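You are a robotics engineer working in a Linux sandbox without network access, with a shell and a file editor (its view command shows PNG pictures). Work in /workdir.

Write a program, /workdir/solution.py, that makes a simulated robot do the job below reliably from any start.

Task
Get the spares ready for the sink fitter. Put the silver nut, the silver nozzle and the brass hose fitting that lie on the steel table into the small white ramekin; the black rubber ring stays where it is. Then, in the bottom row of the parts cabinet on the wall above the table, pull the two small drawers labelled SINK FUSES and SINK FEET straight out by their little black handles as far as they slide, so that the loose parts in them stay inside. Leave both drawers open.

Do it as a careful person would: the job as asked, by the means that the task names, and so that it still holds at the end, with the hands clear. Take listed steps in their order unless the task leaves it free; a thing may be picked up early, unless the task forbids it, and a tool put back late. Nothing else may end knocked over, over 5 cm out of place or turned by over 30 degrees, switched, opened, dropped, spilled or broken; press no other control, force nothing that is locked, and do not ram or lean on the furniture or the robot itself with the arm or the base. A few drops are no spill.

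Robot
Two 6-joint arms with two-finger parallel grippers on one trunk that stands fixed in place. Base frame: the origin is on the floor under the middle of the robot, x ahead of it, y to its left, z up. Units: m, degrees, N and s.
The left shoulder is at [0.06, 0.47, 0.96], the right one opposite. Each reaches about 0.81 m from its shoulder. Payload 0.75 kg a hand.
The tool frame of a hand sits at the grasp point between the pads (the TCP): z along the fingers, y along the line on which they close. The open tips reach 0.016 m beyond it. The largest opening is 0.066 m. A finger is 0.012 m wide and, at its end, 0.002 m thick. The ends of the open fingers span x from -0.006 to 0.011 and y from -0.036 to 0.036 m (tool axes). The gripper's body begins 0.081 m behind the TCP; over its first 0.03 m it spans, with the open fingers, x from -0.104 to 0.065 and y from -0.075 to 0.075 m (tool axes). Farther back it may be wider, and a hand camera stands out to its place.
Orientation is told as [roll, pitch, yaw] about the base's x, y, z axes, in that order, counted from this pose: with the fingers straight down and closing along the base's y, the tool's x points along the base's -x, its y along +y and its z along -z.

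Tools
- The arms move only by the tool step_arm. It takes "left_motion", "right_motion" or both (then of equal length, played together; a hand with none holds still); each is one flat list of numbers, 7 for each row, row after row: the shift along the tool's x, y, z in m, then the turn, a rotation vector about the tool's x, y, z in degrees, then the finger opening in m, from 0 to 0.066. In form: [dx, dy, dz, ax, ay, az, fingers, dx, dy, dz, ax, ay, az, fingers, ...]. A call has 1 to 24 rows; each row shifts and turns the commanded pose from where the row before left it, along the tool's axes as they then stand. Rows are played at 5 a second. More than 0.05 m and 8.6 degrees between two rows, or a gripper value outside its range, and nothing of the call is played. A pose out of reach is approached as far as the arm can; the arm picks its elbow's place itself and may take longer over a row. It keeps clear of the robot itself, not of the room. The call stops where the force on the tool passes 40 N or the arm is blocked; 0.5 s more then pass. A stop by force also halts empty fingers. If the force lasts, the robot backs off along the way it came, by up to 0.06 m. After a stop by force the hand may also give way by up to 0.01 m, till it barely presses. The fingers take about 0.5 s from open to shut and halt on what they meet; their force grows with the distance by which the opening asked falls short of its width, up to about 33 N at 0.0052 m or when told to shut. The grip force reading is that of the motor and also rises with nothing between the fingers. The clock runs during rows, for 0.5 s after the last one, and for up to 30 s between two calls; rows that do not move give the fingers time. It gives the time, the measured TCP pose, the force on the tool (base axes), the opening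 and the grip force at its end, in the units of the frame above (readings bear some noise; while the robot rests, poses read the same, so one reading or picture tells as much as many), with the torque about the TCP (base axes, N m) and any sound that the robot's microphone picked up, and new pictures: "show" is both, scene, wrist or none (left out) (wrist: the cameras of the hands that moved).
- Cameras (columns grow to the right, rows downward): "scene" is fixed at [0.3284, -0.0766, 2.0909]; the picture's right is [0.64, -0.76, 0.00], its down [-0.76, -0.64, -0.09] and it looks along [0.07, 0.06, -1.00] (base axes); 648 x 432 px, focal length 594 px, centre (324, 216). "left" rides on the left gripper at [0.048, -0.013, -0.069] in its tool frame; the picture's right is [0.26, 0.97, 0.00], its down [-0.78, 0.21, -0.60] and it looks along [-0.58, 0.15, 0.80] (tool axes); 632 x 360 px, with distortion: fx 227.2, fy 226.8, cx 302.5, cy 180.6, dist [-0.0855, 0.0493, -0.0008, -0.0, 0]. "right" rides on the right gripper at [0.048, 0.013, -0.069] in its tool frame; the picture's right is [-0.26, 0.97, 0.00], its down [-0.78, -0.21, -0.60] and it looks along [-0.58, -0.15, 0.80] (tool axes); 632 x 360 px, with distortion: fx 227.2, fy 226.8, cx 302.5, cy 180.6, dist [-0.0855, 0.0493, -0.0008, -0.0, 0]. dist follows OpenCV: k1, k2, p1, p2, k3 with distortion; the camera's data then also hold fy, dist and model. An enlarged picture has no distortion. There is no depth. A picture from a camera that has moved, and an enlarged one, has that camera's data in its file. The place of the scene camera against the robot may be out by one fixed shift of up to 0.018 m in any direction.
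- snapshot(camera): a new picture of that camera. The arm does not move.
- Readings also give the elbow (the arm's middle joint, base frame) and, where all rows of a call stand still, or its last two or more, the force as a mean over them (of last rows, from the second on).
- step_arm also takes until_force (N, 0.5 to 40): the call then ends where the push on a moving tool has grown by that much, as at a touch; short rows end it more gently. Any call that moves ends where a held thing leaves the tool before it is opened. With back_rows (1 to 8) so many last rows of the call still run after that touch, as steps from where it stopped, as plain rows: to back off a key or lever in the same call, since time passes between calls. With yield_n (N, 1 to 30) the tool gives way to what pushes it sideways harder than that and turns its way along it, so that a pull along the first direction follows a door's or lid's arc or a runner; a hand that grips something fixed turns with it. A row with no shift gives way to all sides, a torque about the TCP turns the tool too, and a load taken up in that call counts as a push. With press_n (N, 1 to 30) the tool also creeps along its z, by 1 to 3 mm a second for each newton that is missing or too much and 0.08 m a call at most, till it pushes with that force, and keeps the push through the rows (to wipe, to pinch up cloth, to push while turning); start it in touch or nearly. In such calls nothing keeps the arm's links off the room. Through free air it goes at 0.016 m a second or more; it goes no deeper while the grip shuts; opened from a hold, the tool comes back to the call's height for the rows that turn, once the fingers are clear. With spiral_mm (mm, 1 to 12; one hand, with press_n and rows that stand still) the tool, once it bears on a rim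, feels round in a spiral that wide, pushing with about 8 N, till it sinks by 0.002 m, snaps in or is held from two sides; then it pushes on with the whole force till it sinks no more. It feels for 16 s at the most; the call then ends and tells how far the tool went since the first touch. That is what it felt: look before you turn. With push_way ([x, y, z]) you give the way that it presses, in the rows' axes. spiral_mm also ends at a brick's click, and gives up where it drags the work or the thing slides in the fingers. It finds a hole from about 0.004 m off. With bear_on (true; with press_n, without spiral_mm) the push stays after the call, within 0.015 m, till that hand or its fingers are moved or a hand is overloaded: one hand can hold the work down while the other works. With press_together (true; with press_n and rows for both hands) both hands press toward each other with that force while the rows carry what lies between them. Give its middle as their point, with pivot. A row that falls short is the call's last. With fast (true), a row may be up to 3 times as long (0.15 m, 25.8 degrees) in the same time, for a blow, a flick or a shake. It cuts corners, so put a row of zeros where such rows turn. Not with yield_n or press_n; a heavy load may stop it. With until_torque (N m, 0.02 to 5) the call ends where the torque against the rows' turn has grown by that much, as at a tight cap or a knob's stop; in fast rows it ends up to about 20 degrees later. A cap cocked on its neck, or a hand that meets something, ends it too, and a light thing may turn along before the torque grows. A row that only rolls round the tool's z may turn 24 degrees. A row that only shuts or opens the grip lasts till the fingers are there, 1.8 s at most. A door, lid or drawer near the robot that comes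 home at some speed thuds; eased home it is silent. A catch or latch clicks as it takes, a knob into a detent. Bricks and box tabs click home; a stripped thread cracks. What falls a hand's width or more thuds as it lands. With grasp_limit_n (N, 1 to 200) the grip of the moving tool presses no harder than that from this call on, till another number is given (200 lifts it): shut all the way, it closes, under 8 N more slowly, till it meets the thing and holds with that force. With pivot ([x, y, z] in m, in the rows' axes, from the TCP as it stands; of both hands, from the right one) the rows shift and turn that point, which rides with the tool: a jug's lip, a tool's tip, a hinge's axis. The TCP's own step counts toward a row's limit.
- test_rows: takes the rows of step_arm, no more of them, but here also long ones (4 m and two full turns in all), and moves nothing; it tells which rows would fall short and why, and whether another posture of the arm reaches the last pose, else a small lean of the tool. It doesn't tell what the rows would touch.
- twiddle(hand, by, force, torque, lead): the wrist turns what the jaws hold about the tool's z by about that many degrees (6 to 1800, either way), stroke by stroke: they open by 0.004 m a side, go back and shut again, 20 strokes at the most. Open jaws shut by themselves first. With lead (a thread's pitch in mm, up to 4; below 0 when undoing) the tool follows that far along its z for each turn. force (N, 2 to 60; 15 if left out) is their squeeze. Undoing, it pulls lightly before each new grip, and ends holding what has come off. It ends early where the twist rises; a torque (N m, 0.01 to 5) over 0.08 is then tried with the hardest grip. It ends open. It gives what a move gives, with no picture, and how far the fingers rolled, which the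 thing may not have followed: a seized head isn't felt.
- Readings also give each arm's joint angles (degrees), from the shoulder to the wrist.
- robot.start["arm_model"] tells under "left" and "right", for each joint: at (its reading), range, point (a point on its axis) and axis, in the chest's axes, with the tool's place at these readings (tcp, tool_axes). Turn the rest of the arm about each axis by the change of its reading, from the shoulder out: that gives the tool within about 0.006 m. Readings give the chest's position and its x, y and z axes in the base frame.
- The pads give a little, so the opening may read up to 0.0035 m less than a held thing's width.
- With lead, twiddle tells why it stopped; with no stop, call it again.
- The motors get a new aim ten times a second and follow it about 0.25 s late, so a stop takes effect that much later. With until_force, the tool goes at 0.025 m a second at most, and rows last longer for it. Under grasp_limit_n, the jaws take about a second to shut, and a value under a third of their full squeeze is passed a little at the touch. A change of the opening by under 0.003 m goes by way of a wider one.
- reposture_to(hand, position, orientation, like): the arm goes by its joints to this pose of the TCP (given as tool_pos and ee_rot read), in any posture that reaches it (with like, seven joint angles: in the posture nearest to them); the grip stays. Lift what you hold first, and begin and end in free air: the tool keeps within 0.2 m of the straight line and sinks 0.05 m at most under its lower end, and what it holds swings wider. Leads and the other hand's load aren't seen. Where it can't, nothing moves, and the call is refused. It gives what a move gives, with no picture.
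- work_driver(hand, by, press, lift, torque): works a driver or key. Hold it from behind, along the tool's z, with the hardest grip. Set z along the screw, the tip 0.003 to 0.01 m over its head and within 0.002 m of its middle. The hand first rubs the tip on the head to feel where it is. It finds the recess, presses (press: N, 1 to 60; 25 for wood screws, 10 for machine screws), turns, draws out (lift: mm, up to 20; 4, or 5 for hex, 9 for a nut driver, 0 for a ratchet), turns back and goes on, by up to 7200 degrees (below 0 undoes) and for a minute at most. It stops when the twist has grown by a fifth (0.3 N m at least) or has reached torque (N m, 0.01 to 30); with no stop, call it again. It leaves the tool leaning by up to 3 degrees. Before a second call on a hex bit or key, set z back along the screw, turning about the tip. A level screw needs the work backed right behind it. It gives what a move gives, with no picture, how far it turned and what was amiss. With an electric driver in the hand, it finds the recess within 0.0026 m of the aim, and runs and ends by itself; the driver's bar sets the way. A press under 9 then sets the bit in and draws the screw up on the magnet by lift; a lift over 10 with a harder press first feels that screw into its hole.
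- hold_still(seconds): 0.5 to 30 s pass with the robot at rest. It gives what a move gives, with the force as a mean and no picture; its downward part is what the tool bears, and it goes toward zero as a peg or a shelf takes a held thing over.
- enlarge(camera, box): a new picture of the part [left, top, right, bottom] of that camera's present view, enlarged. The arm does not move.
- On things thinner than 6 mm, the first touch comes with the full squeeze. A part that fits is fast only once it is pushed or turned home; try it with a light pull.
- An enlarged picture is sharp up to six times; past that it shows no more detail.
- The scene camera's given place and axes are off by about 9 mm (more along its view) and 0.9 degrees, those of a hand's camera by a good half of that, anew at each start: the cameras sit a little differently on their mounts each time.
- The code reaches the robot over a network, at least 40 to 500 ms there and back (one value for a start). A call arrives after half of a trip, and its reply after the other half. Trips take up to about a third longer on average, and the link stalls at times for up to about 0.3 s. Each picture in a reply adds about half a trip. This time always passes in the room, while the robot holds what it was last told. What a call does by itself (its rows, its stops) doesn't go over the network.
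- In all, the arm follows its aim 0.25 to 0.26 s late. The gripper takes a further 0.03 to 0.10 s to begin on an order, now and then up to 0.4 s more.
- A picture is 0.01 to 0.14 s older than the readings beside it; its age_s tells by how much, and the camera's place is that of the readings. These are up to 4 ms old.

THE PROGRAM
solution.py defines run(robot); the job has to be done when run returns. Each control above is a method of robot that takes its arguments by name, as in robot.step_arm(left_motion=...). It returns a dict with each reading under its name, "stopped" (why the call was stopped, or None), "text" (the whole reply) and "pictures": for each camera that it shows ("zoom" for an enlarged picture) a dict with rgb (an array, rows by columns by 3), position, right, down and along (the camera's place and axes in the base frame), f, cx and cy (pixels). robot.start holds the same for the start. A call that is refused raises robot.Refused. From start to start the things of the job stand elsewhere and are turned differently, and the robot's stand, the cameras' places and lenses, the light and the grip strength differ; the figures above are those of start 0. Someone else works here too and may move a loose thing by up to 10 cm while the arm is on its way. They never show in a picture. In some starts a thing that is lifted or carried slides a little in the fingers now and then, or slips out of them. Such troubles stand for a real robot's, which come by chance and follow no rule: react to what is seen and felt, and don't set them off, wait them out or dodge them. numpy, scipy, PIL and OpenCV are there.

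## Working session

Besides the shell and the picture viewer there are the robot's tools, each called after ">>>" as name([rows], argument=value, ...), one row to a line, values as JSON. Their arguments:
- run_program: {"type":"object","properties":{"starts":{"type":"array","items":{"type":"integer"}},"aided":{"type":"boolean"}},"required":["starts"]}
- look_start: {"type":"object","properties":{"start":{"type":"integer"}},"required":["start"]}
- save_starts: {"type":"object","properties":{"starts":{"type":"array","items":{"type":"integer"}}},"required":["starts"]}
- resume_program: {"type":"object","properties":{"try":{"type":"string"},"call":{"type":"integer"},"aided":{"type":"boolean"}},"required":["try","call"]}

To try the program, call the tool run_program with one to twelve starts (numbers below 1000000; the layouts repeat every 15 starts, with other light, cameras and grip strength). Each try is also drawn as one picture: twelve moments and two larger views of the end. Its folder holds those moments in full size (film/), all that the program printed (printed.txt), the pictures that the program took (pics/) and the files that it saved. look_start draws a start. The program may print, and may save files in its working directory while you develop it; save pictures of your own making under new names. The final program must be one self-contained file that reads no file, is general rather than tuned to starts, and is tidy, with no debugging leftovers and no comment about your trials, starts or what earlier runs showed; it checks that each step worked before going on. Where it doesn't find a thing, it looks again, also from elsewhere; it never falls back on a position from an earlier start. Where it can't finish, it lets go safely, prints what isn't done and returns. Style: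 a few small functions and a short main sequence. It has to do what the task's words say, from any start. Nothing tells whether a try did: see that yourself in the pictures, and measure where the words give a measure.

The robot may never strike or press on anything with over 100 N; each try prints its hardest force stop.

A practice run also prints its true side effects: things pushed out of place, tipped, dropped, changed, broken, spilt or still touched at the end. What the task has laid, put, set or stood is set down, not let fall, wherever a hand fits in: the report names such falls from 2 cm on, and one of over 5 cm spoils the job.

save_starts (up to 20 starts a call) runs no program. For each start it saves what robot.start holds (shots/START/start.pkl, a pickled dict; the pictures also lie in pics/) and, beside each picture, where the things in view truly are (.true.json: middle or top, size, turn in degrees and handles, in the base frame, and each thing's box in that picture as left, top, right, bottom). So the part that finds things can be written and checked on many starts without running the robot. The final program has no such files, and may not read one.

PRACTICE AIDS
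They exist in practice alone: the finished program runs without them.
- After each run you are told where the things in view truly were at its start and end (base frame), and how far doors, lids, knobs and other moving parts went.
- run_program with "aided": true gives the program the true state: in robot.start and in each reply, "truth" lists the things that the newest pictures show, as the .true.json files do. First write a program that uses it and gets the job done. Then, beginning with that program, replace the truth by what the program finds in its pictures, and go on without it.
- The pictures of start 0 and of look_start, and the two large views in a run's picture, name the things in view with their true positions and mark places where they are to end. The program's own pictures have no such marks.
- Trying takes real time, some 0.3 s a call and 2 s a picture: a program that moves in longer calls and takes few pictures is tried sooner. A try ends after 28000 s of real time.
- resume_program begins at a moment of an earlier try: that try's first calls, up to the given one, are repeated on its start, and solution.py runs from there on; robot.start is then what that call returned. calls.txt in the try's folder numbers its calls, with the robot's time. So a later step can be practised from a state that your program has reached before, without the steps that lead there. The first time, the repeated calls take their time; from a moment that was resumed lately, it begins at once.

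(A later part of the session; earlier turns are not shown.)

```bash
cd /workdir; ls runs/002_start2 runs/002_start2/pics; cut -c1-420 runs/002_start2/printed.txt | sed -n 3,12p; cat runs/002_start2/calls.txt; python3 -c "
import cv2,glob,numpy as np
f=sorted(glob.glob('runs/002_start2/pics/*zoom*.png'))
print(f)
ims=[cv2.imread(x) for x in f[:6]]
cv2.imwrite('/tmp/m.png',np.vstack([np.hstack(ims[i:i+2]) for i in (0,2,4)]))
"
```

```text
runs/002_start2:
calls.txt
film
film.png
pics
printed.txt
solution.py

runs/002_start2/pics:
000_left.json
000_left.png
000_right.json
000_right.png
000_scene.json
000_scene.png
001_zoom.json
001_zoom.png
002_zoom.json
002_zoom.png
003_zoom.json
003_zoom.png
004_zoom.json
004_zoom.png
005_zoom.json
005_zoom.png
006_zoom.json
006_zoom.png
007_zoom.json
007_zoom.png
008_zoom.json
008_zoom.png
009_zoom.json
009_zoom.png
wash arm nut None {'position': array([0.0914, 0.2422, 2.0176]), 'right': array([-0.7505, -0.6609,  0.    ]), 'down': array([-0.5846,  0.6639, -0.4664]), 'along': array([ 0.3083, -0.3501, -0.8845]), 'f': 3560.7, 'cx': 300.0, 'cy': -198.0, 'age_s': 0.108, 'rgb': (432, 648, 3)}
ramekin None {'position': array([0.0914, 0.2422, 2.0176]), 'right': array([-0.7505, -0.6609,  0.    ]), 'down': array([-0.5846,  0.6639, -0.4664]), 'along': array([ 0.3083, -0.3501, -0.8845]), 'f': 3560.7, 'cx': 876.0, 'cy': 348.0, 'age_s': 0.093, 'rgb': (432, 648, 3)}
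rinse nozzle None {'position': array([0.0914, 0.2422, 2.0176]), 'right': array([-0.7505, -0.6609,  0.    ]), 'down': array([-0.5846,  0.6639, -0.4664]), 'along': array([ 0.3083, -0.3501, -0.8845]), 'f': 3560.7, 'cx': 588.0, 'cy': -294.0, 'age_s': 0.077, 'rgb': (432, 648, 3)}
hose tail None {'position': array([0.0914, 0.2422, 2.0176]), 'right': array([-0.7505, -0.6609,  0.    ]), 'down': array([-0.5846,  0.6639, -0.4664]), 'along': array([ 0.3083, -0.3501, -0.8845]), 'f': 3560.7, 'cx': 438.0, 'cy': 186.0, 'age_s': 0.051, 'rgb': (432, 648, 3)}
sink feet drawer None {'position': array([0.0914, 0.2422, 2.0176]), 'right': array([-0.7505, -0.6609,  0.    ]), 'down': array([-0.5846,  0.6639, -0.4664]), 'along': array([ 0.3083, -0.3501, -0.8845]), 'f': 3560.7, 'cx': 426.0, 'cy': 672.0, 'age_s': 0.101, 'rgb': (432, 648, 3)}
6.00 times; it has an f, cx and cy of its own
[0, 0, 648, 432] {'position': array([0.0914, 0.2422, 2.0176]), 'right': array([-0.7505, -0.6609,  0.    ]), 'down': array([-0.5846,  0.6639, -0.4664]), 'along': array([ 0.3083, -0.3501, -0.8845]), 'f': 593.5, 'cx': 324.0, 'cy': 216.0, 'age_s': 0.086, 'rgb': (432, 648, 3)}
[200, 100, 400, 300] {'position': array([0.0914, 0.2422, 2.0176]), 'right': array([-0.7505, -0.6609,  0.    ]), 'down': array([-0.5846,  0.6639, -0.4664]), 'along': array([ 0.3083, -0.3501, -0.8845]), 'f': 1281.9, 'cx': 375.8, 'cy': 250.6, 'age_s': 0.06, 'rgb': (432, 648, 3)}
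[200, 100, 500, 150] {'position': array([0.0914, 0.2422, 2.0176]), 'right': array([-0.7505, -0.6609,  0.    ]), 'down': array([-0.5846,  0.6639, -0.4664]), 'along': array([ 0.3083, -0.3501, -0.8845]), 'f': 1281.9, 'cx': 267.8, 'cy': 412.6, 'age_s': 0.1, 'rgb': (432, 648, 3)}
{'position': array([0.2521, 0.4568, 1.2275]), 'right': array([-0.2521,  0.9677,  0.002 ]), 'down': array([0.7805, 0.2021, 0.5915]), 'along': array([ 0.5721,  0.1506, -0.8063]), 'f': 217.2, 'cx': 306.6, 'cy': 178.9, 'age_s': 0.052, 'rgb': (357, 632, 3)}
1 0.2 s enlarge
2 0.6 s enlarge
3 1.1 s enlarge
4 1.5 s enlarge
5 2.0 s enlarge
6 2.4 s enlarge
7 2.9 s enlarge
8 3.3 s enlarge
9 3.7 s enlarge
10 4.2 s test_rows
['runs/002_start2/pics/001_zoom.png', 'runs/002_start2/pics/002_zoom.png', 'runs/002_start2/pics/003_zoom.png', 'runs/002_start2/pics/004_zoom.png', 'runs/002_start2/pics/005_zoom.png', 'runs/002_start2/pics/006_zoom.png', 'runs/002_start2/pics/007_zoom.png', 'runs/002_start2/pics/008_zoom.png', 'runs/002_start2/pics/009_zoom.png']
```

View /tmp/m.png

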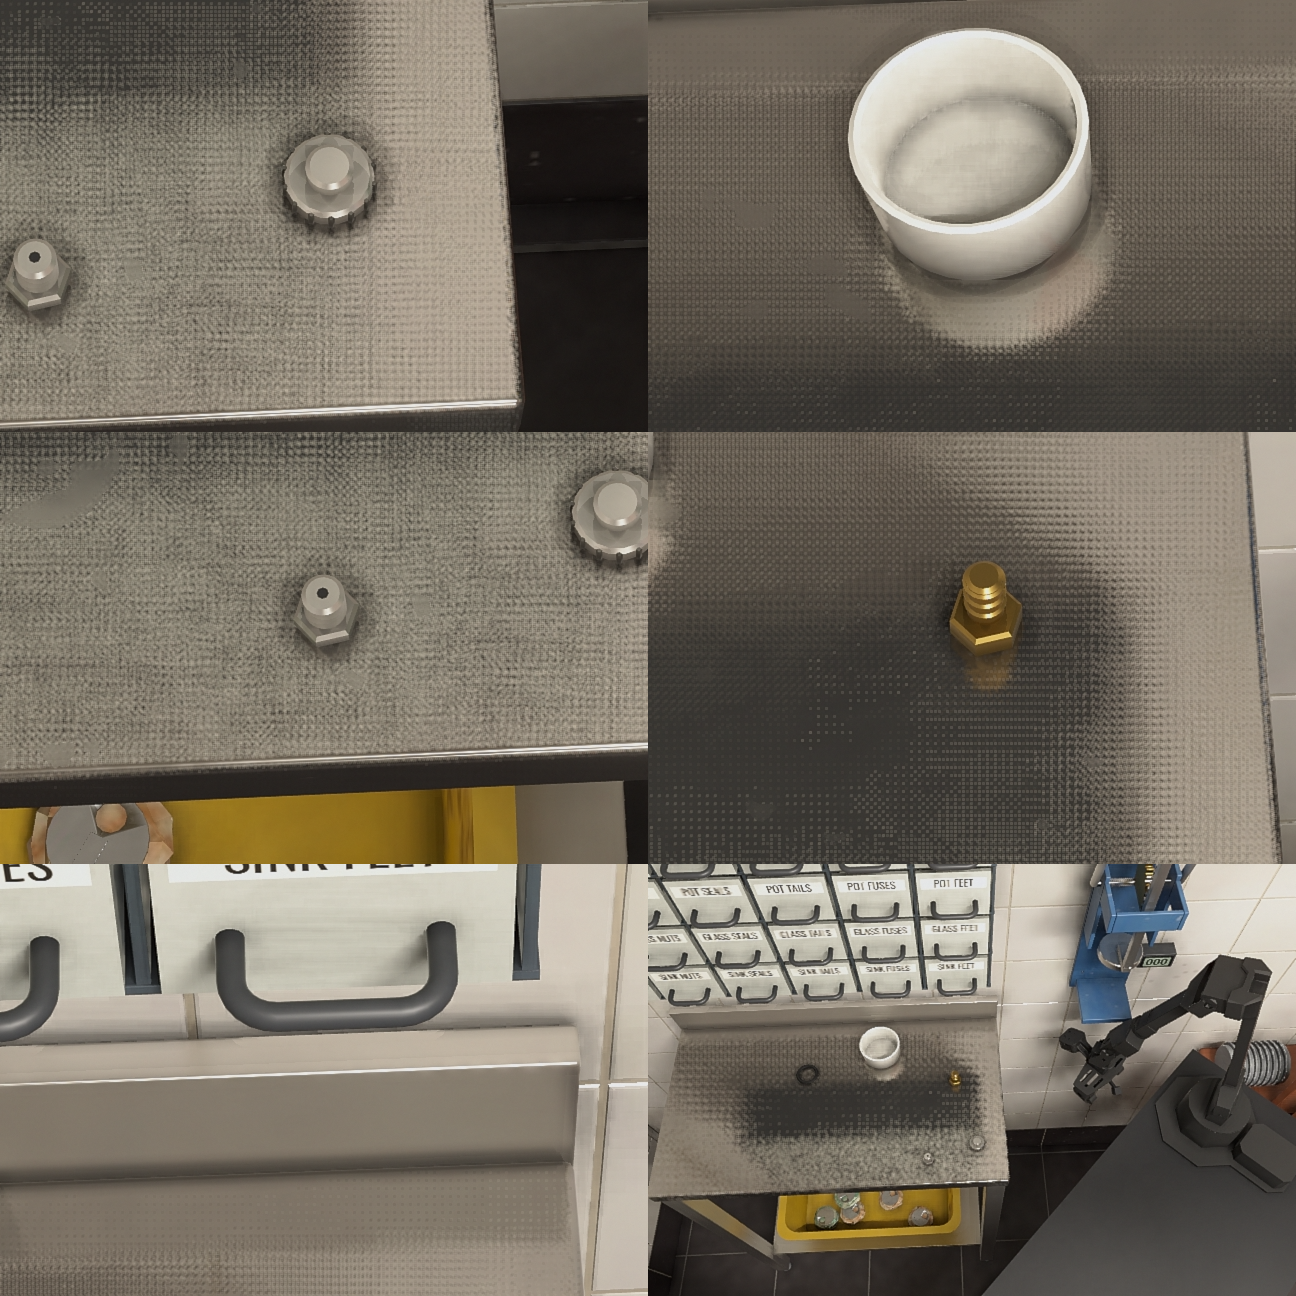

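```bash
mkdir -p /workdir/dev; cd /workdir/dev; cat > common.py <<'EOF'
import json,pickle,numpy as np,cv2
from scipy.spatial.transform import Rotation as Rot
from scipy.optimize import least_squares
def load(i):
    s=pickle.load(open(f'/workdir/shots/{i}/start.pkl','rb'))
    T={}
    for c in ['scene','left','right']:
        for t in json.load(open(f'/workdir/shots/{i}/pics/000_{c}.true.json'))['things']: T.setdefault(t['name'],t)
    return s,T
S=np.sqrt(.5)
RC=np.array([[S,-S,0],[S,S,0],[0,0,1]])
def origin(T):
    h=np.array(T['sink feet drawer']['handles'][0]); return np.array([h[0],h[1],0])
def proj(p,P):
    d=np.asarray(P,float)-p['position']
    z=d@p['along']; x=d@p['right']/z; y=d@p['down']/z
    if 'dist' in p:
        k1,k2,p1,p2,k3=p['dist']; r2=x*x+y*y; g=1+k1*r2+k2*r2*r2+k3*r2**3
        x,y=x*g+2*p1*x*y+p2*(r2+2*x*x),y*g+p1*(r2+2*y*y)+2*p2*x*y
    return np.stack([p['cx']+p['f']*x,p['cy']+p.get('fy',p['f'])*y],-1)
def warp(p,P):
    uv=proj(p,P).astype(np.float32)-0.5
    return cv2.remap(p['rgb'],uv[...,0],uv[...,1],cv2.INTER_LINEAR)
def loadpic(f):
    p={k:(np.array(v) if isinstance(v,list) else v) for k,v in json.load(open(f[:-4]+'.json')).items()}
    p['rgb']=cv2.imread(f)[...,::-1].copy(); return p
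def save(f,rgb): cv2.imwrite(f,np.ascontiguousarray(rgb[...,::-1]))
EOF
python3 -c "
from common import *
out=[]
for i in [8,9,7,2]:
    s,T=load(i); o=origin(T); p=s['pictures']['scene']
    u,n=np.meshgrid(np.arange(0.9,-0.6,-0.0025),np.arange(-0.35,0.9,0.0025))
    P=np.stack([u,n,np.full_like(u,0.88)],-1)@RC.T+o
    im=warp(p,P).copy()
    for a in np.arange(-0.6,0.91,0.1):
        x=int(round((0.9-a)/0.0025)); cv2.line(im,(x,0),(x,6),(255,0,0)); cv2.putText(im,'%.1f'%a,(x-10,18),0,0.35,(255,0,0))
        for b in np.arange(-0.3,0.9,0.1):
            y=int(round((b+0.35)/0.0025)); cv2.circle(im,(x,y),1,(0,255,255),-1); cv2.putText(im,'%.1f'%b,(0,y+4),0,0.35,(255,0,0))
    out.append(im)
save('/tmp/m.png',np.vstack([np.hstack(out[:2]),np.hstack(out[2:])]))
"
```

```text
(no output)
```

View /tmp/m.png

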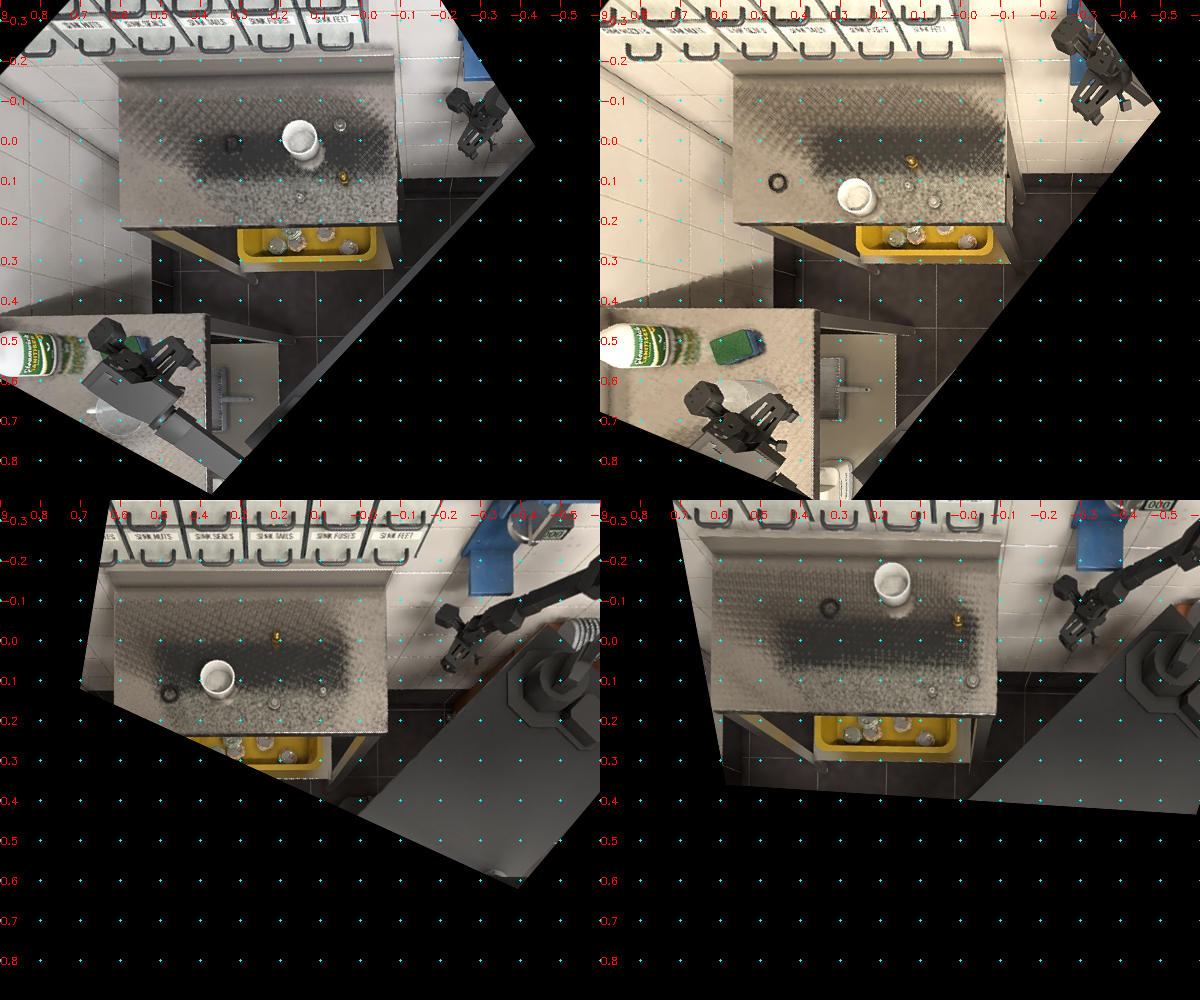

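```bash
cd /workdir/dev; cat >> common.py <<'EOF'
def adjust(p,x):
    q=dict(p); R=Rot.from_rotvec(x[3:6]).as_matrix()
    q['position']=p['position']+x[:3]
    for k in ('right','down','along'): q[k]=R@p[k]
    return q
def truecam(i):
    s,_=load(i); p=s['pictures']['scene']
    th=json.load(open(f'/workdir/shots/{i}/pics/000_scene.true.json'))['things']
    P=[];U=[]
    for t in th:
        b=t['box']
        if t['name'] in('wash arm nut','ramekin','rinse nozzle','hose tail') and b[0]>0 and b[1]>0 and b[2]<647 and b[3]<431:
            c=np.array(t['centre']); 
            if t['name']!='ramekin': c[2]-=0.003
            P.append(c);U.append([(b[0]+b[2])/2,(b[1]+b[3])/2])
    P=np.array(P);U=np.array(U)
    f=lambda x: np.r_[((proj(adjust(p,x),P)-U)/0.7).ravel(),x[:3]/0.008,x[3:]/0.012]
    r=least_squares(f,np.zeros(6),x_scale=0.01)
    return adjust(p,r.x),r
EOF
python3 -c "
from common import *
out=[]
for i in range(20):
    p,r=truecam(i); print(i,np.round(r.x[:3]*1000),np.round(np.degrees(r.x[3:]),2),np.round(r.cost,1))
for i in [8,9,7,2]:
    s,T=load(i); o=origin(T); p,_=truecam(i)
    u,z=np.meshgrid(np.arange(0.9,-0.6,-0.0025),np.arange(1.8,0.8,-0.0025))
    P=np.stack([u,np.full_like(u,-0.03),z],-1)@RC.T+o
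    im=warp(p,P).copy()
    for a in np.arange(-0.6,0.91,0.1):
        x=int(round((0.9-a)/0.0025)); cv2.line(im,(x,0),(x,6),(255,0,0)); cv2.putText(im,'%.1f'%a,(x-10,18),0,0.35,(255,0,0))
        for b in np.arange(0.8,1.8,0.1):
            y=int(round((1.8-b)/0.0025)); cv2.circle(im,(x,y),1,(255,0,255),-1); cv2.putText(im,'%.1f'%b,(0,y+4),0,0.35,(255,0,0))
    out.append(im)
save('/tmp/m.png',np.vstack([np.hstack(out[:2]),np.hstack(out[2:])]))
"
```

```text
0 [-4. -2. 19.] [0.23 0.12 0.26] 6.8
1 [-5.  3.  3.] [0.13 0.44 0.33] 2.2Traceback (most recent call last):
  File "<string>", line 5, in <module>
    p,r=truecam(i); print(i,np.round(r.x[:3]*1000),np.round(np.degrees(r.x[3:]),2),np.round(r.cost,1))
        ~~~~~~~^^^
  File "/workdir/dev/common.py", line 38, in truecam
    b=t['box']
      ~^^^^^^^
KeyError: 'box'
```

View /tmp/m.png

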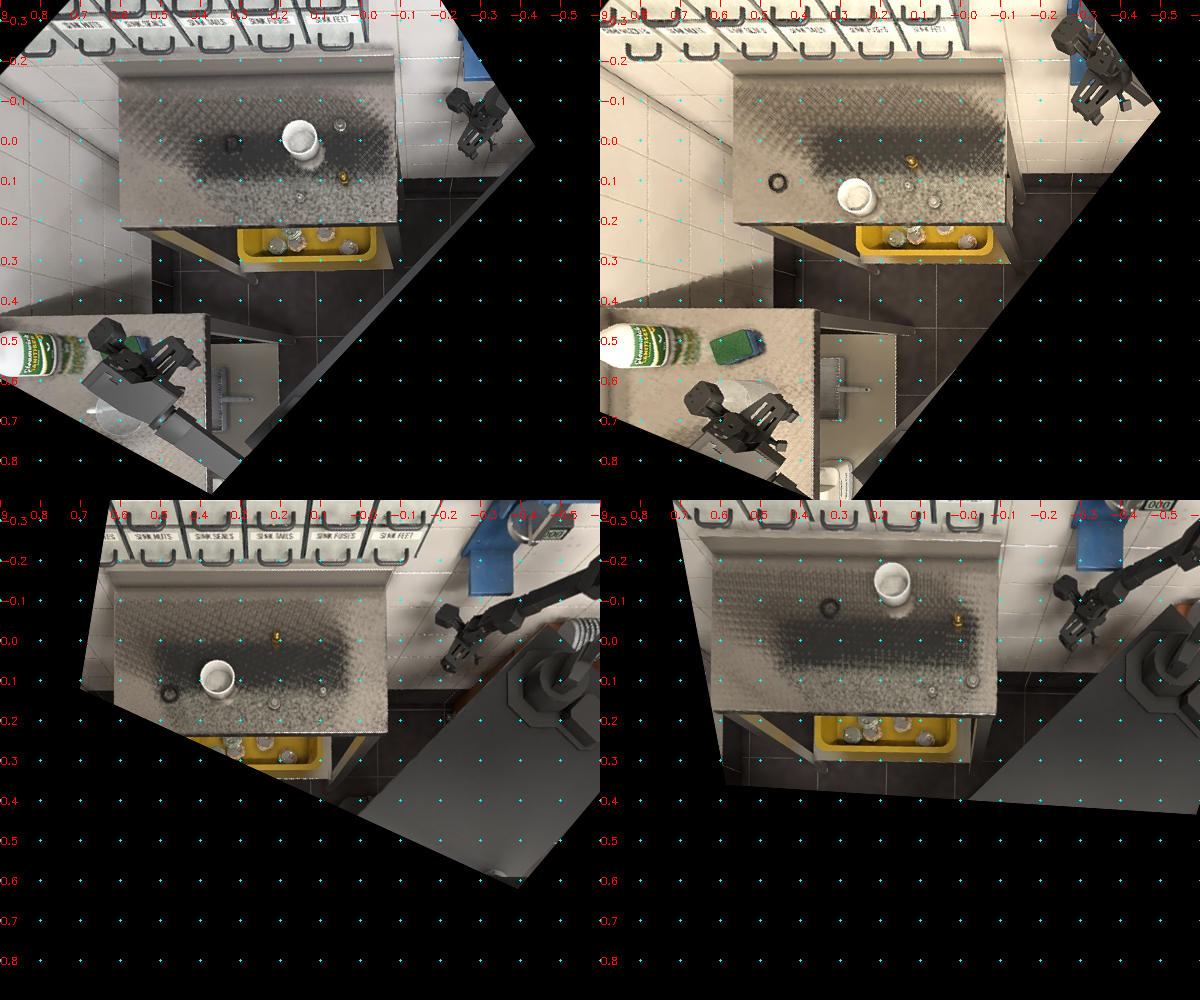

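```bash
cd /workdir/dev; sed -i "s/b=t\['box'\]/b=t.get('box',[0,0,0,0])/" common.py
python3 -c "
from common import *
out=[]
for i in range(20):
    p,r=truecam(i); print(i,np.round(r.x[:3]*1000),np.round(np.degrees(r.x[3:]),2),np.round(r.cost,1))
for i in [8,9,7,2]:
    s,T=load(i); o=origin(T); p,_=truecam(i)
    u,z=np.meshgrid(np.arange(0.9,-0.6,-0.0025),np.arange(1.8,0.8,-0.0025))
    P=np.stack([u,np.full_like(u,-0.03),z],-1)@RC.T+o
    im=warp(p,P).copy()
    for a in np.arange(-0.6,0.91,0.1):
        x=int(round((0.9-a)/0.0025)); cv2.line(im,(x,0),(x,6),(255,0,0)); cv2.putText(im,'%.1f'%a,(x-10,18),0,0.35,(255,0,0))
        for b in np.arange(0.8,1.8,0.1):
            y=int(round((1.8-b)/0.0025)); cv2.circle(im,(x,y),1,(255,0,255),-1); cv2.putText(im,'%.1f'%b,(0,y+4),0,0.35,(255,0,0))
    out.append(im)
save('/tmp/m.png',np.vstack([np.hstack(out[:2]),np.hstack(out[2:])]))
"
```

```text
0 [-4. -2. 19.] [0.23 0.12 0.26] 6.8
1 [-5.  3.  3.] [0.13 0.44 0.33] 2.2
2 [  7.  -3. -15.] [0.34 0.78 0.54] 6.3
3 [ 2. -2.  9.] [-0.82 -0.3   1.16] 4.7
4 [-2. -1. -5.] [-0.52  0.2   0.88] 6.5
5 [-3. -4. -9.] [-0.34  0.12  0.8 ] 3.9
6 [  5.  -0. -11.] [-0.2  -0.52  0.95] 5.8
7 [ 0. -4.  7.] [-1.27 -0.49  0.13] 4.2
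8 [ 6. -2.  0.] [ 0.05 -0.22 -0.41] 5.4
9 [4. 3. 3.] [ 0.28 -0.83  0.56] 2.1
10 [ 4. -2. -1.] [-0.55 -0.51  0.16] 1.7
11 [ 0. -2. -2.] [-0.35  0.36  0.21] 1.4
12 [10.  1. -8.] [ 0.15 -0.89  0.02] 3.2
13 [ 2. -4.  3.] [-0.98 -0.11  0.71] 4.1
14 [-1.  4. -3.] [0.57 0.45 0.9 ] 2.0
15 [-3.  3.  2.] [0.63 0.5  0.52] 3.1
16 [-3.  4.  3.] [ 0.35  0.27 -0.36] 2.6
17 [ 7. -1. -1.] [-0.2  -0.16 -0.03] 4.1
18 [ 1. -8. -4.] [-1.37  0.14 -0.41] 4.7
19 [ 1. -3.  8.] [-0.49 -0.09 -0.32] 1.9
```

View /tmp/m.png

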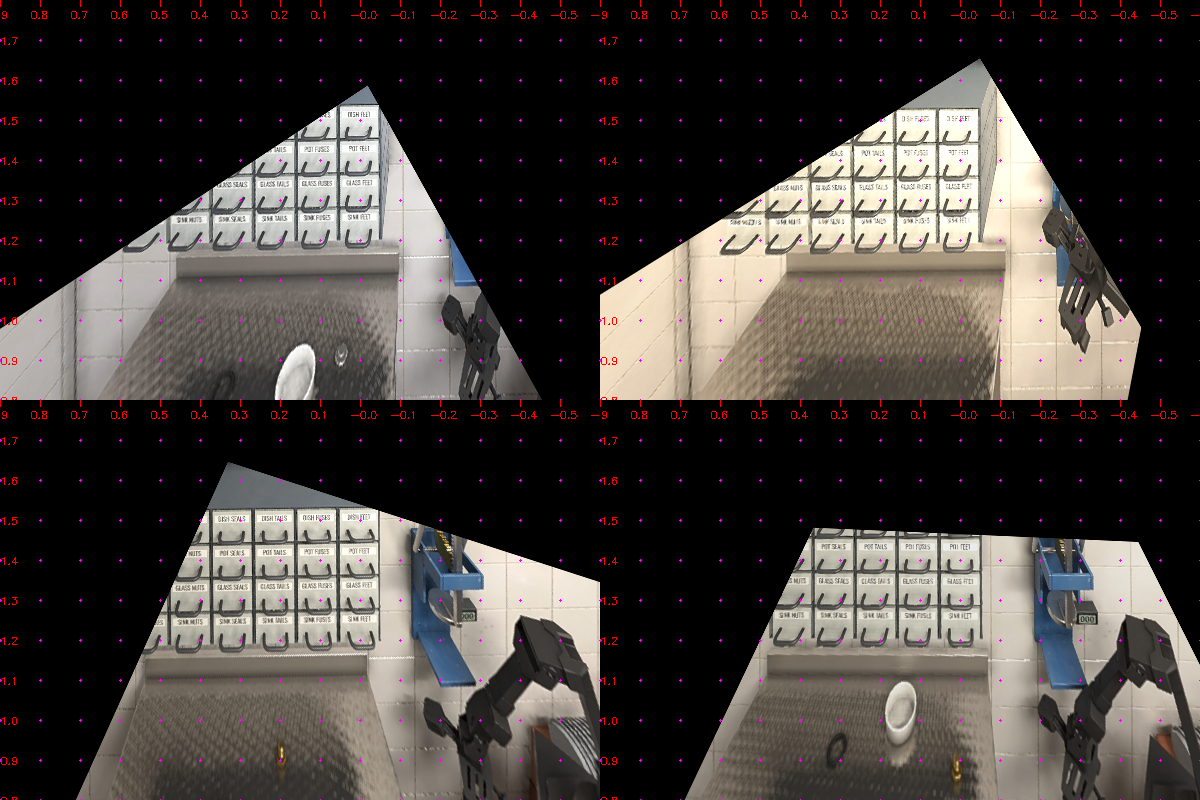

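```bash
cd /workdir; cat > dev/lib0.py <<'EOF'
import numpy as np, cv2, pickle
from scipy.spatial.transform import Rotation as Rot
DOWN = np.diag([-1.0, 1.0, -1.0])
def aim(az, pitch, roll=0):
    return Rot.from_euler('ZY', [az, pitch - 90], degrees=True).as_matrix() @ DOWN @ Rot.from_euler('z', roll, degrees=True).as_matrix()
class Arm:
    def __init__(s, robot, side):
        s.robot, s.side, s.r, s.grip = robot, side, robot.start, 0.066
        s.cp, s.cR = s.pose()
        s.sh = np.array([0.06, 0.47 if side == 'left' else -0.47, 0.96])
    def pose(s):
        return np.array(s.r[s.side + '_tool_pos']), Rot.from_euler('xyz', s.r[s.side + '_ee_rot'], degrees=True).as_matrix() @ DOWN
    def go(s, p, R, grip=None, v=0.03, w=6, wait=0, **kw):
        if grip is not None: s.grip = grip
        p = np.array(p, float)
        rv = Rot.from_matrix(s.cR.T @ R).as_rotvec(degrees=True)
        n = max(1, int(np.ceil(max(np.linalg.norm(p - s.cp) / v, np.linalg.norm(rv) / w))))
        rows = []
        d = (p - s.cp) / n
        for i in range(n):
            rows.append([*(s.cR.T @ d), *(rv / n), s.grip])
            s.cR = s.cR @ Rot.from_rotvec(rv / n, degrees=True).as_matrix()
        s.cp = p
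        rows += [[0] * 6 + [s.grip]] * wait
        for i in range(0, len(rows), 24):
            s.r = s.robot.step_arm(**{s.side + '_motion': [float(x) for r in rows[i:i + 24] for x in r]}, **kw)
            if s.r['stopped']: print('STOP', s.r['stopped']); break
        q, Q = s.pose()
        print(s.side, 't', s.r['time'], 'cmd', np.round(p, 3), 'err mm', np.round((q - p) * 1000, 1), 'deg', np.round(Rot.from_matrix(Q @ R.T).as_rotvec(degrees=True), 1), 'F', s.r[s.side + '_force'], 'q', s.r[s.side + '_joint angles'], 'w', s.r[s.side + '_grip_width'])
        return s.r
    def polar(s, az, r, z):
        return np.array([s.sh[0] + r * np.cos(np.radians(az)), s.sh[1] + r * np.sin(np.radians(az)), z])
def proj(p, P):
    d = np.array(P) - p['position']
    z = d @ p['along']
    return np.array([p['cx'] + p['f'] * (d @ p['right']) / z, p['cy'] + p['f'] * (d @ p['down']) / z])
def zoom(robot, P, k=3):
    c = proj(robot.start['pictures']['scene'], P)
    w, h = 324 / k, 216 / k
    c = np.clip(c, [w, h], [648 - w, 432 - h])
    return robot.enlarge(camera='scene', box=[int(c[0] - w), int(c[1] - h), int(c[0] + w), int(c[1] + h)])
EOF
cat dev/lib0.py > solution.py; cat >> solution.py <<'EOF'
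def run(robot):
    L = Arm(robot, 'left'); Rr = Arm(robot, 'right')
    for i in range(2): L.go(L.cp, L.cR)
    L.go(L.polar(-45, 0.3, 1.16), aim(-45, 80))
    for i in range(2): L.go(L.cp, L.cR)
    L.go(L.polar(-45, 0.42, 1.2), aim(-45, 35), show='both')
    print(L.r['text'])
    # gripper shape: three views
    P = L.polar(-45, 0.5, 1.15)
    for roll in (0, 90, -90):
        L.go(P, aim(-45, 0, roll), show='wrist')
        p, R = L.pose()
        zoom(robot, p - 0.12 * R[:, 2], 2.5)
        pickle.dump(L.r, open(f'r{roll}.pkl', 'wb'))
    L.go(P, aim(-45, 0, 0), grip=0.0, show='wrist')
    p, R = L.pose()
    zoom(robot, p - 0.06 * R[:, 2], 4)
    L.go(L.polar(-45, 0.55, 1.0), aim(-45, 65), grip=0.066, show='wrist')
    robot.enlarge(camera='left', box=[200, 0, 516, 180])
    L.go(L.polar(-45, 0.6, 0.95), aim(-45, 65), grip=0.066, show='wrist')
    robot.enlarge(camera='left', box=[150, 20, 466, 200])
EOF
```

```text
(no output)
```

>>> run_program(starts=[8], aided=true)

```text
start 8: the program ran to its end; ended at 31 s after 19 calls; force stops 0; side effects: none; picture: runs/003_start8/film.png
truly, at the start (base frame, m): wash arm nut middle [0.545, -0.151, 0.888], turned 67.0 degrees; ramekin middle [0.578, -0.052, 0.901], turned 175.0 degrees; rinse nozzle middle [0.49, 0.049, 0.892], turned 18.0 degrees; hose tail middle [0.444, -0.061, 0.899], turned -34.0 degrees; sink fuses drawer middle [0.618, -0.148, 1.223], slid to -0.0 (shut 0.0, open 0.13); sink feet drawer middle [0.544, -0.222, 1.223], slid to -0.0 (shut 0.0, open 0.13); measuring jug middle [0.408, 0.691, 0.945], turned 45.0 degrees; sponge middle [0.53, 0.629, 0.896]
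truly, at the end (base frame, m): wash arm nut middle [0.545, -0.151, 0.888], turned 67.0 degrees; ramekin middle [0.578, -0.052, 0.901], turned 175.0 degrees; rinse nozzle middle [0.49, 0.049, 0.892], turned 18.0 degrees; hose tail middle [0.444, -0.061, 0.899], turned -34.0 degrees; sink fuses drawer middle [0.618, -0.148, 1.223], slid to -0.0 (shut 0.0, open 0.13); sink feet drawer middle [0.544, -0.222, 1.223], slid to -0.0 (shut 0.0, open 0.13); drain seal middle [0.709, 0.069, 0.883], turned 45.0 degrees; sink tails drawer middle [0.692, -0.074, 1.223], slid to 0.0 (shut 0.0, open 0.13); sink seals drawer middle [0.767, 0.001, 1.223], slid to 0.0 (shut 0.0, open 0.13); glass fuses drawer middle [0.618, -0.148, 1.308], slid to -0.0 (shut 0.0, open 0.13); glass tails drawer middle [0.692, -0.074, 1.308], slid to 0.0 (shut 0.0, open 0.13)
truly, parts that move: sink fuses drawer slides from 0 (shut) to 130 (open) mm: -0 at the start, -0 to -0 on the way, -0 at the end; sink feet drawer slides from 0 (shut) to 130 (open) mm: -0 at the start, -0 to -0 on the way, -0 at the end; sink tails drawer slides from 0 (shut) to 130 (open) mm: 0 at the start, 0 to 0 on the way, 0 at the end; glass fuses drawer slides from 0 (shut) to 130 (open) mm: -0 at the start, -0 to -0 on the way, -0 at the end; glass tails drawer slides from 0 (shut) to 130 (open) mm: 0 at the start, 0 to 0 on the way, 0 at the end; sink seals drawer slides from 0 (shut) to 130 (open) mm: 0 at the start, 0 to 0 on the way, 0 at the end; can crusher ram slides from 0 (shut) to 112 (open) mm: 0 at the start, 0 to 0 on the way, 0 at the end; glass seals drawer slides from 0 (shut) to 130 (open) mm: 0 at the start, 0 to 0 on the way, 0 at the end
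 0.  -0.1] deg [0. 0. 0.] F [0.4, 0.7, -1.0] q [-0.1, -19.2, 0.0, 90.8, 0.1, 108.9, -0.3] w 0.066
left t 1.6 cmd [0.3   0.47  1.158] err mm [-0.1  0.   0. ] deg [0. 0. 0.] F [-1.1, 0.4, -2.0] q [-0.1, -19.2, 0.0, 90.8, 0.1, 108.9, -0.3] w 0.066
left t 4.0 cmd [0.272 0.258 1.16 ] err mm [-2.8  1.6 -1.1] deg [0.7 0.3 0.5] F [-7.0, 7.4, -7.4] q [45.4, -15.2, 0.0, 87.6, -0.4, 98.4, 0.8] w 0.066
left t 4.8 cmd [0.272 0.258 1.16 ] err mm [-2.1  0.9 -1. ] deg [0.5 0.1 0.4] F [-5.2, 4.4, -6.5] q [45.5, -15.2, 0.0, 87.6, -0.4, 98.1, 0.6] w 0.066
left t 5.7 cmd [0.272 0.258 1.16 ] err mm [-2.   0.8 -0.9] deg [0.5 0.1 0.4] F [-4.7, 6.4, -5.3] q [45.5, -15.2, 0.0, 87.5, -0.4, 98.1, 0.6] w 0.066
left t 8.0 cmd [0.357 0.173 1.2  ] err mm [ 1.1 -3.5 -7.4] deg [1.7 0.7 0.1] F [7.6, -9.3, 8.2] q [45.7, -17.4, 0.0, 98.3, -1.4, 45.9, 0.9] w 0.066
time: 8.0
left_tool_pos: [0.3581, 0.1695, 1.1926]
left_ee_rot: [1.1, -53.3, -45.8]
left_force: [7.6, -9.3, 8.2]
left_torque: [0.33, 0.17, 0.0]
left_grip_width: 0.066
left_finger_force: 0.0
left_joint angles: [45.7, -17.4, 0.0, 98.3, -1.4, 45.9, 0.9]
left_elbow: [0.0361, 0.495, 1.2645]
right_tool_pos: [0.2938, -0.41, 0.7594]
right_ee_rot: [-0.1, 0.2, 0.3]
right_force: [-0.8, -1.4, -0.7]
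right_torque: [0.11, -0.24, -0.1]
right_grip_width: 0.066
right_finger_force: 0.1
right_joint angles: [14.5, 13.8, 0.0, 144.1, -0.2, 22.3, 14.3]
right_elbow: [0.1877, -0.4387, 1.2377]
left joints allow a turn about the tool's z of: [170.0, -170.0]
chest position: [-0.0001, 0.0001, 0.9601]
chest axes: [[1.0, 0.0, 0.0], [0.0, 1.0, 0.0], [0.0, 0.0, 1.0]]
left t 9.9 cmd [0.414 0.116 1.15 ] err mm [-0.6  0.8  2.8] deg [ 0.7  0.1 -0. ] F [-0.8, -2.7, 6.1] q [45.0, -7.4, 0.0, 119.0, 0.1, -20.9, -0.6] w 0.066
left t 14.1 cmd [0.414 0.116 1.15 ] err mm [-1.6 -1.   0.9] deg [ 0.3 -0.1 -0.2] F [-1.2, 2.0, 2.4] q [45.2, -7.1, 0.0, 119.4, 0.0, -22.2, -90.3] w 0.066
left t 21.7 cmd [0.414 0.116 1.15 ] err mm [-0.6  0.2 -0.8] deg [ 0.8 -0.2  0.2] F [0.7, 1.5, 4.4] q [45.1, -7.0, 0.0, 119.5, 0.8, -22.1, 88.4] w 0.066
left t 25.9 cmd [0.414 0.116 1.15 ] err mm [-0.5  0.3 -1.2] deg [0.4 0.  0.3] F [-1.6, 3.5, 1.0] q [45.2, -7.0, 0.0, 119.5, 1.3, -22.2, -1.5] w 0.0
left t 29.0 cmd [0.449 0.081 1.   ] err mm [-0.7  2.9 -1.3] deg [ 0.8 -0.4  0.1] F [-12.4, 13.7, -4.8] q [45.1, 21.7, 0.0, 75.3, -0.9, 58.4, 0.3] w 0.0661
left t 30.5 cmd [0.484 0.046 0.95 ] err mm [-2.   4.4 -3.3] deg [ 1.3  0.1 -0. ] F [-13.0, 14.0, -1.6] q [45.1, 34.2, 0.0, 64.5, -1.0, 57.4, 0.2] w 0.0661
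```

```bash
cd /workdir; cat > dev/mont.py <<'EOF'
import sys,cv2,numpy as np
# usage: mont.py cols scale files...
cols=int(sys.argv[1]); sc=float(sys.argv[2]); fs=sys.argv[3:]
ims=[]
for f in fs:
    im=cv2.imread(f); im=cv2.resize(im,None,fx=sc,fy=sc,interpolation=cv2.INTER_AREA if sc<1 else cv2.INTER_CUBIC)
    cv2.putText(im,'/'.join(f.split('/')[-3:]).replace('pics/','')[:-4][-28:],(3,12),0,0.4,(0,255,255),1); ims.append(im)
H=max(i.shape[0] for i in ims);W=max(i.shape[1] for i in ims)
rows=(len(ims)+cols-1)//cols
o=np.zeros((rows*H,cols*W,3),np.uint8)
for k,im in enumerate(ims): o[k//cols*H:k//cols*H+im.shape[0],k%cols*W:k%cols*W+im.shape[1]]=im
cv2.imwrite('/tmp/m.png',o)
EOF
cd runs/003_start8; ls pics/*.png; python3 /workdir/dev/mont.py 2 1 $(ls pics/*.png | sed -n 4,13p); cp /tmp/m.png /tmp/m1.png;  python3 /workdir/dev/mont.py 2 1 $(ls pics/*.png | sed -n 14,20p)
```

```text
pics/000_left.png
pics/000_right.png
pics/000_scene.png
pics/007_left.png
pics/007_scene.png
pics/008_left.png
pics/009_zoom.png
pics/010_left.png
pics/012_zoom.png
pics/013_left.png
pics/015_left.png
pics/016_zoom.png
pics/017_left.png
pics/019_zoom.png
pics/020_left.png
pics/021_zoom.png
pics/022_left.png
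pics/023_zoom.png
```

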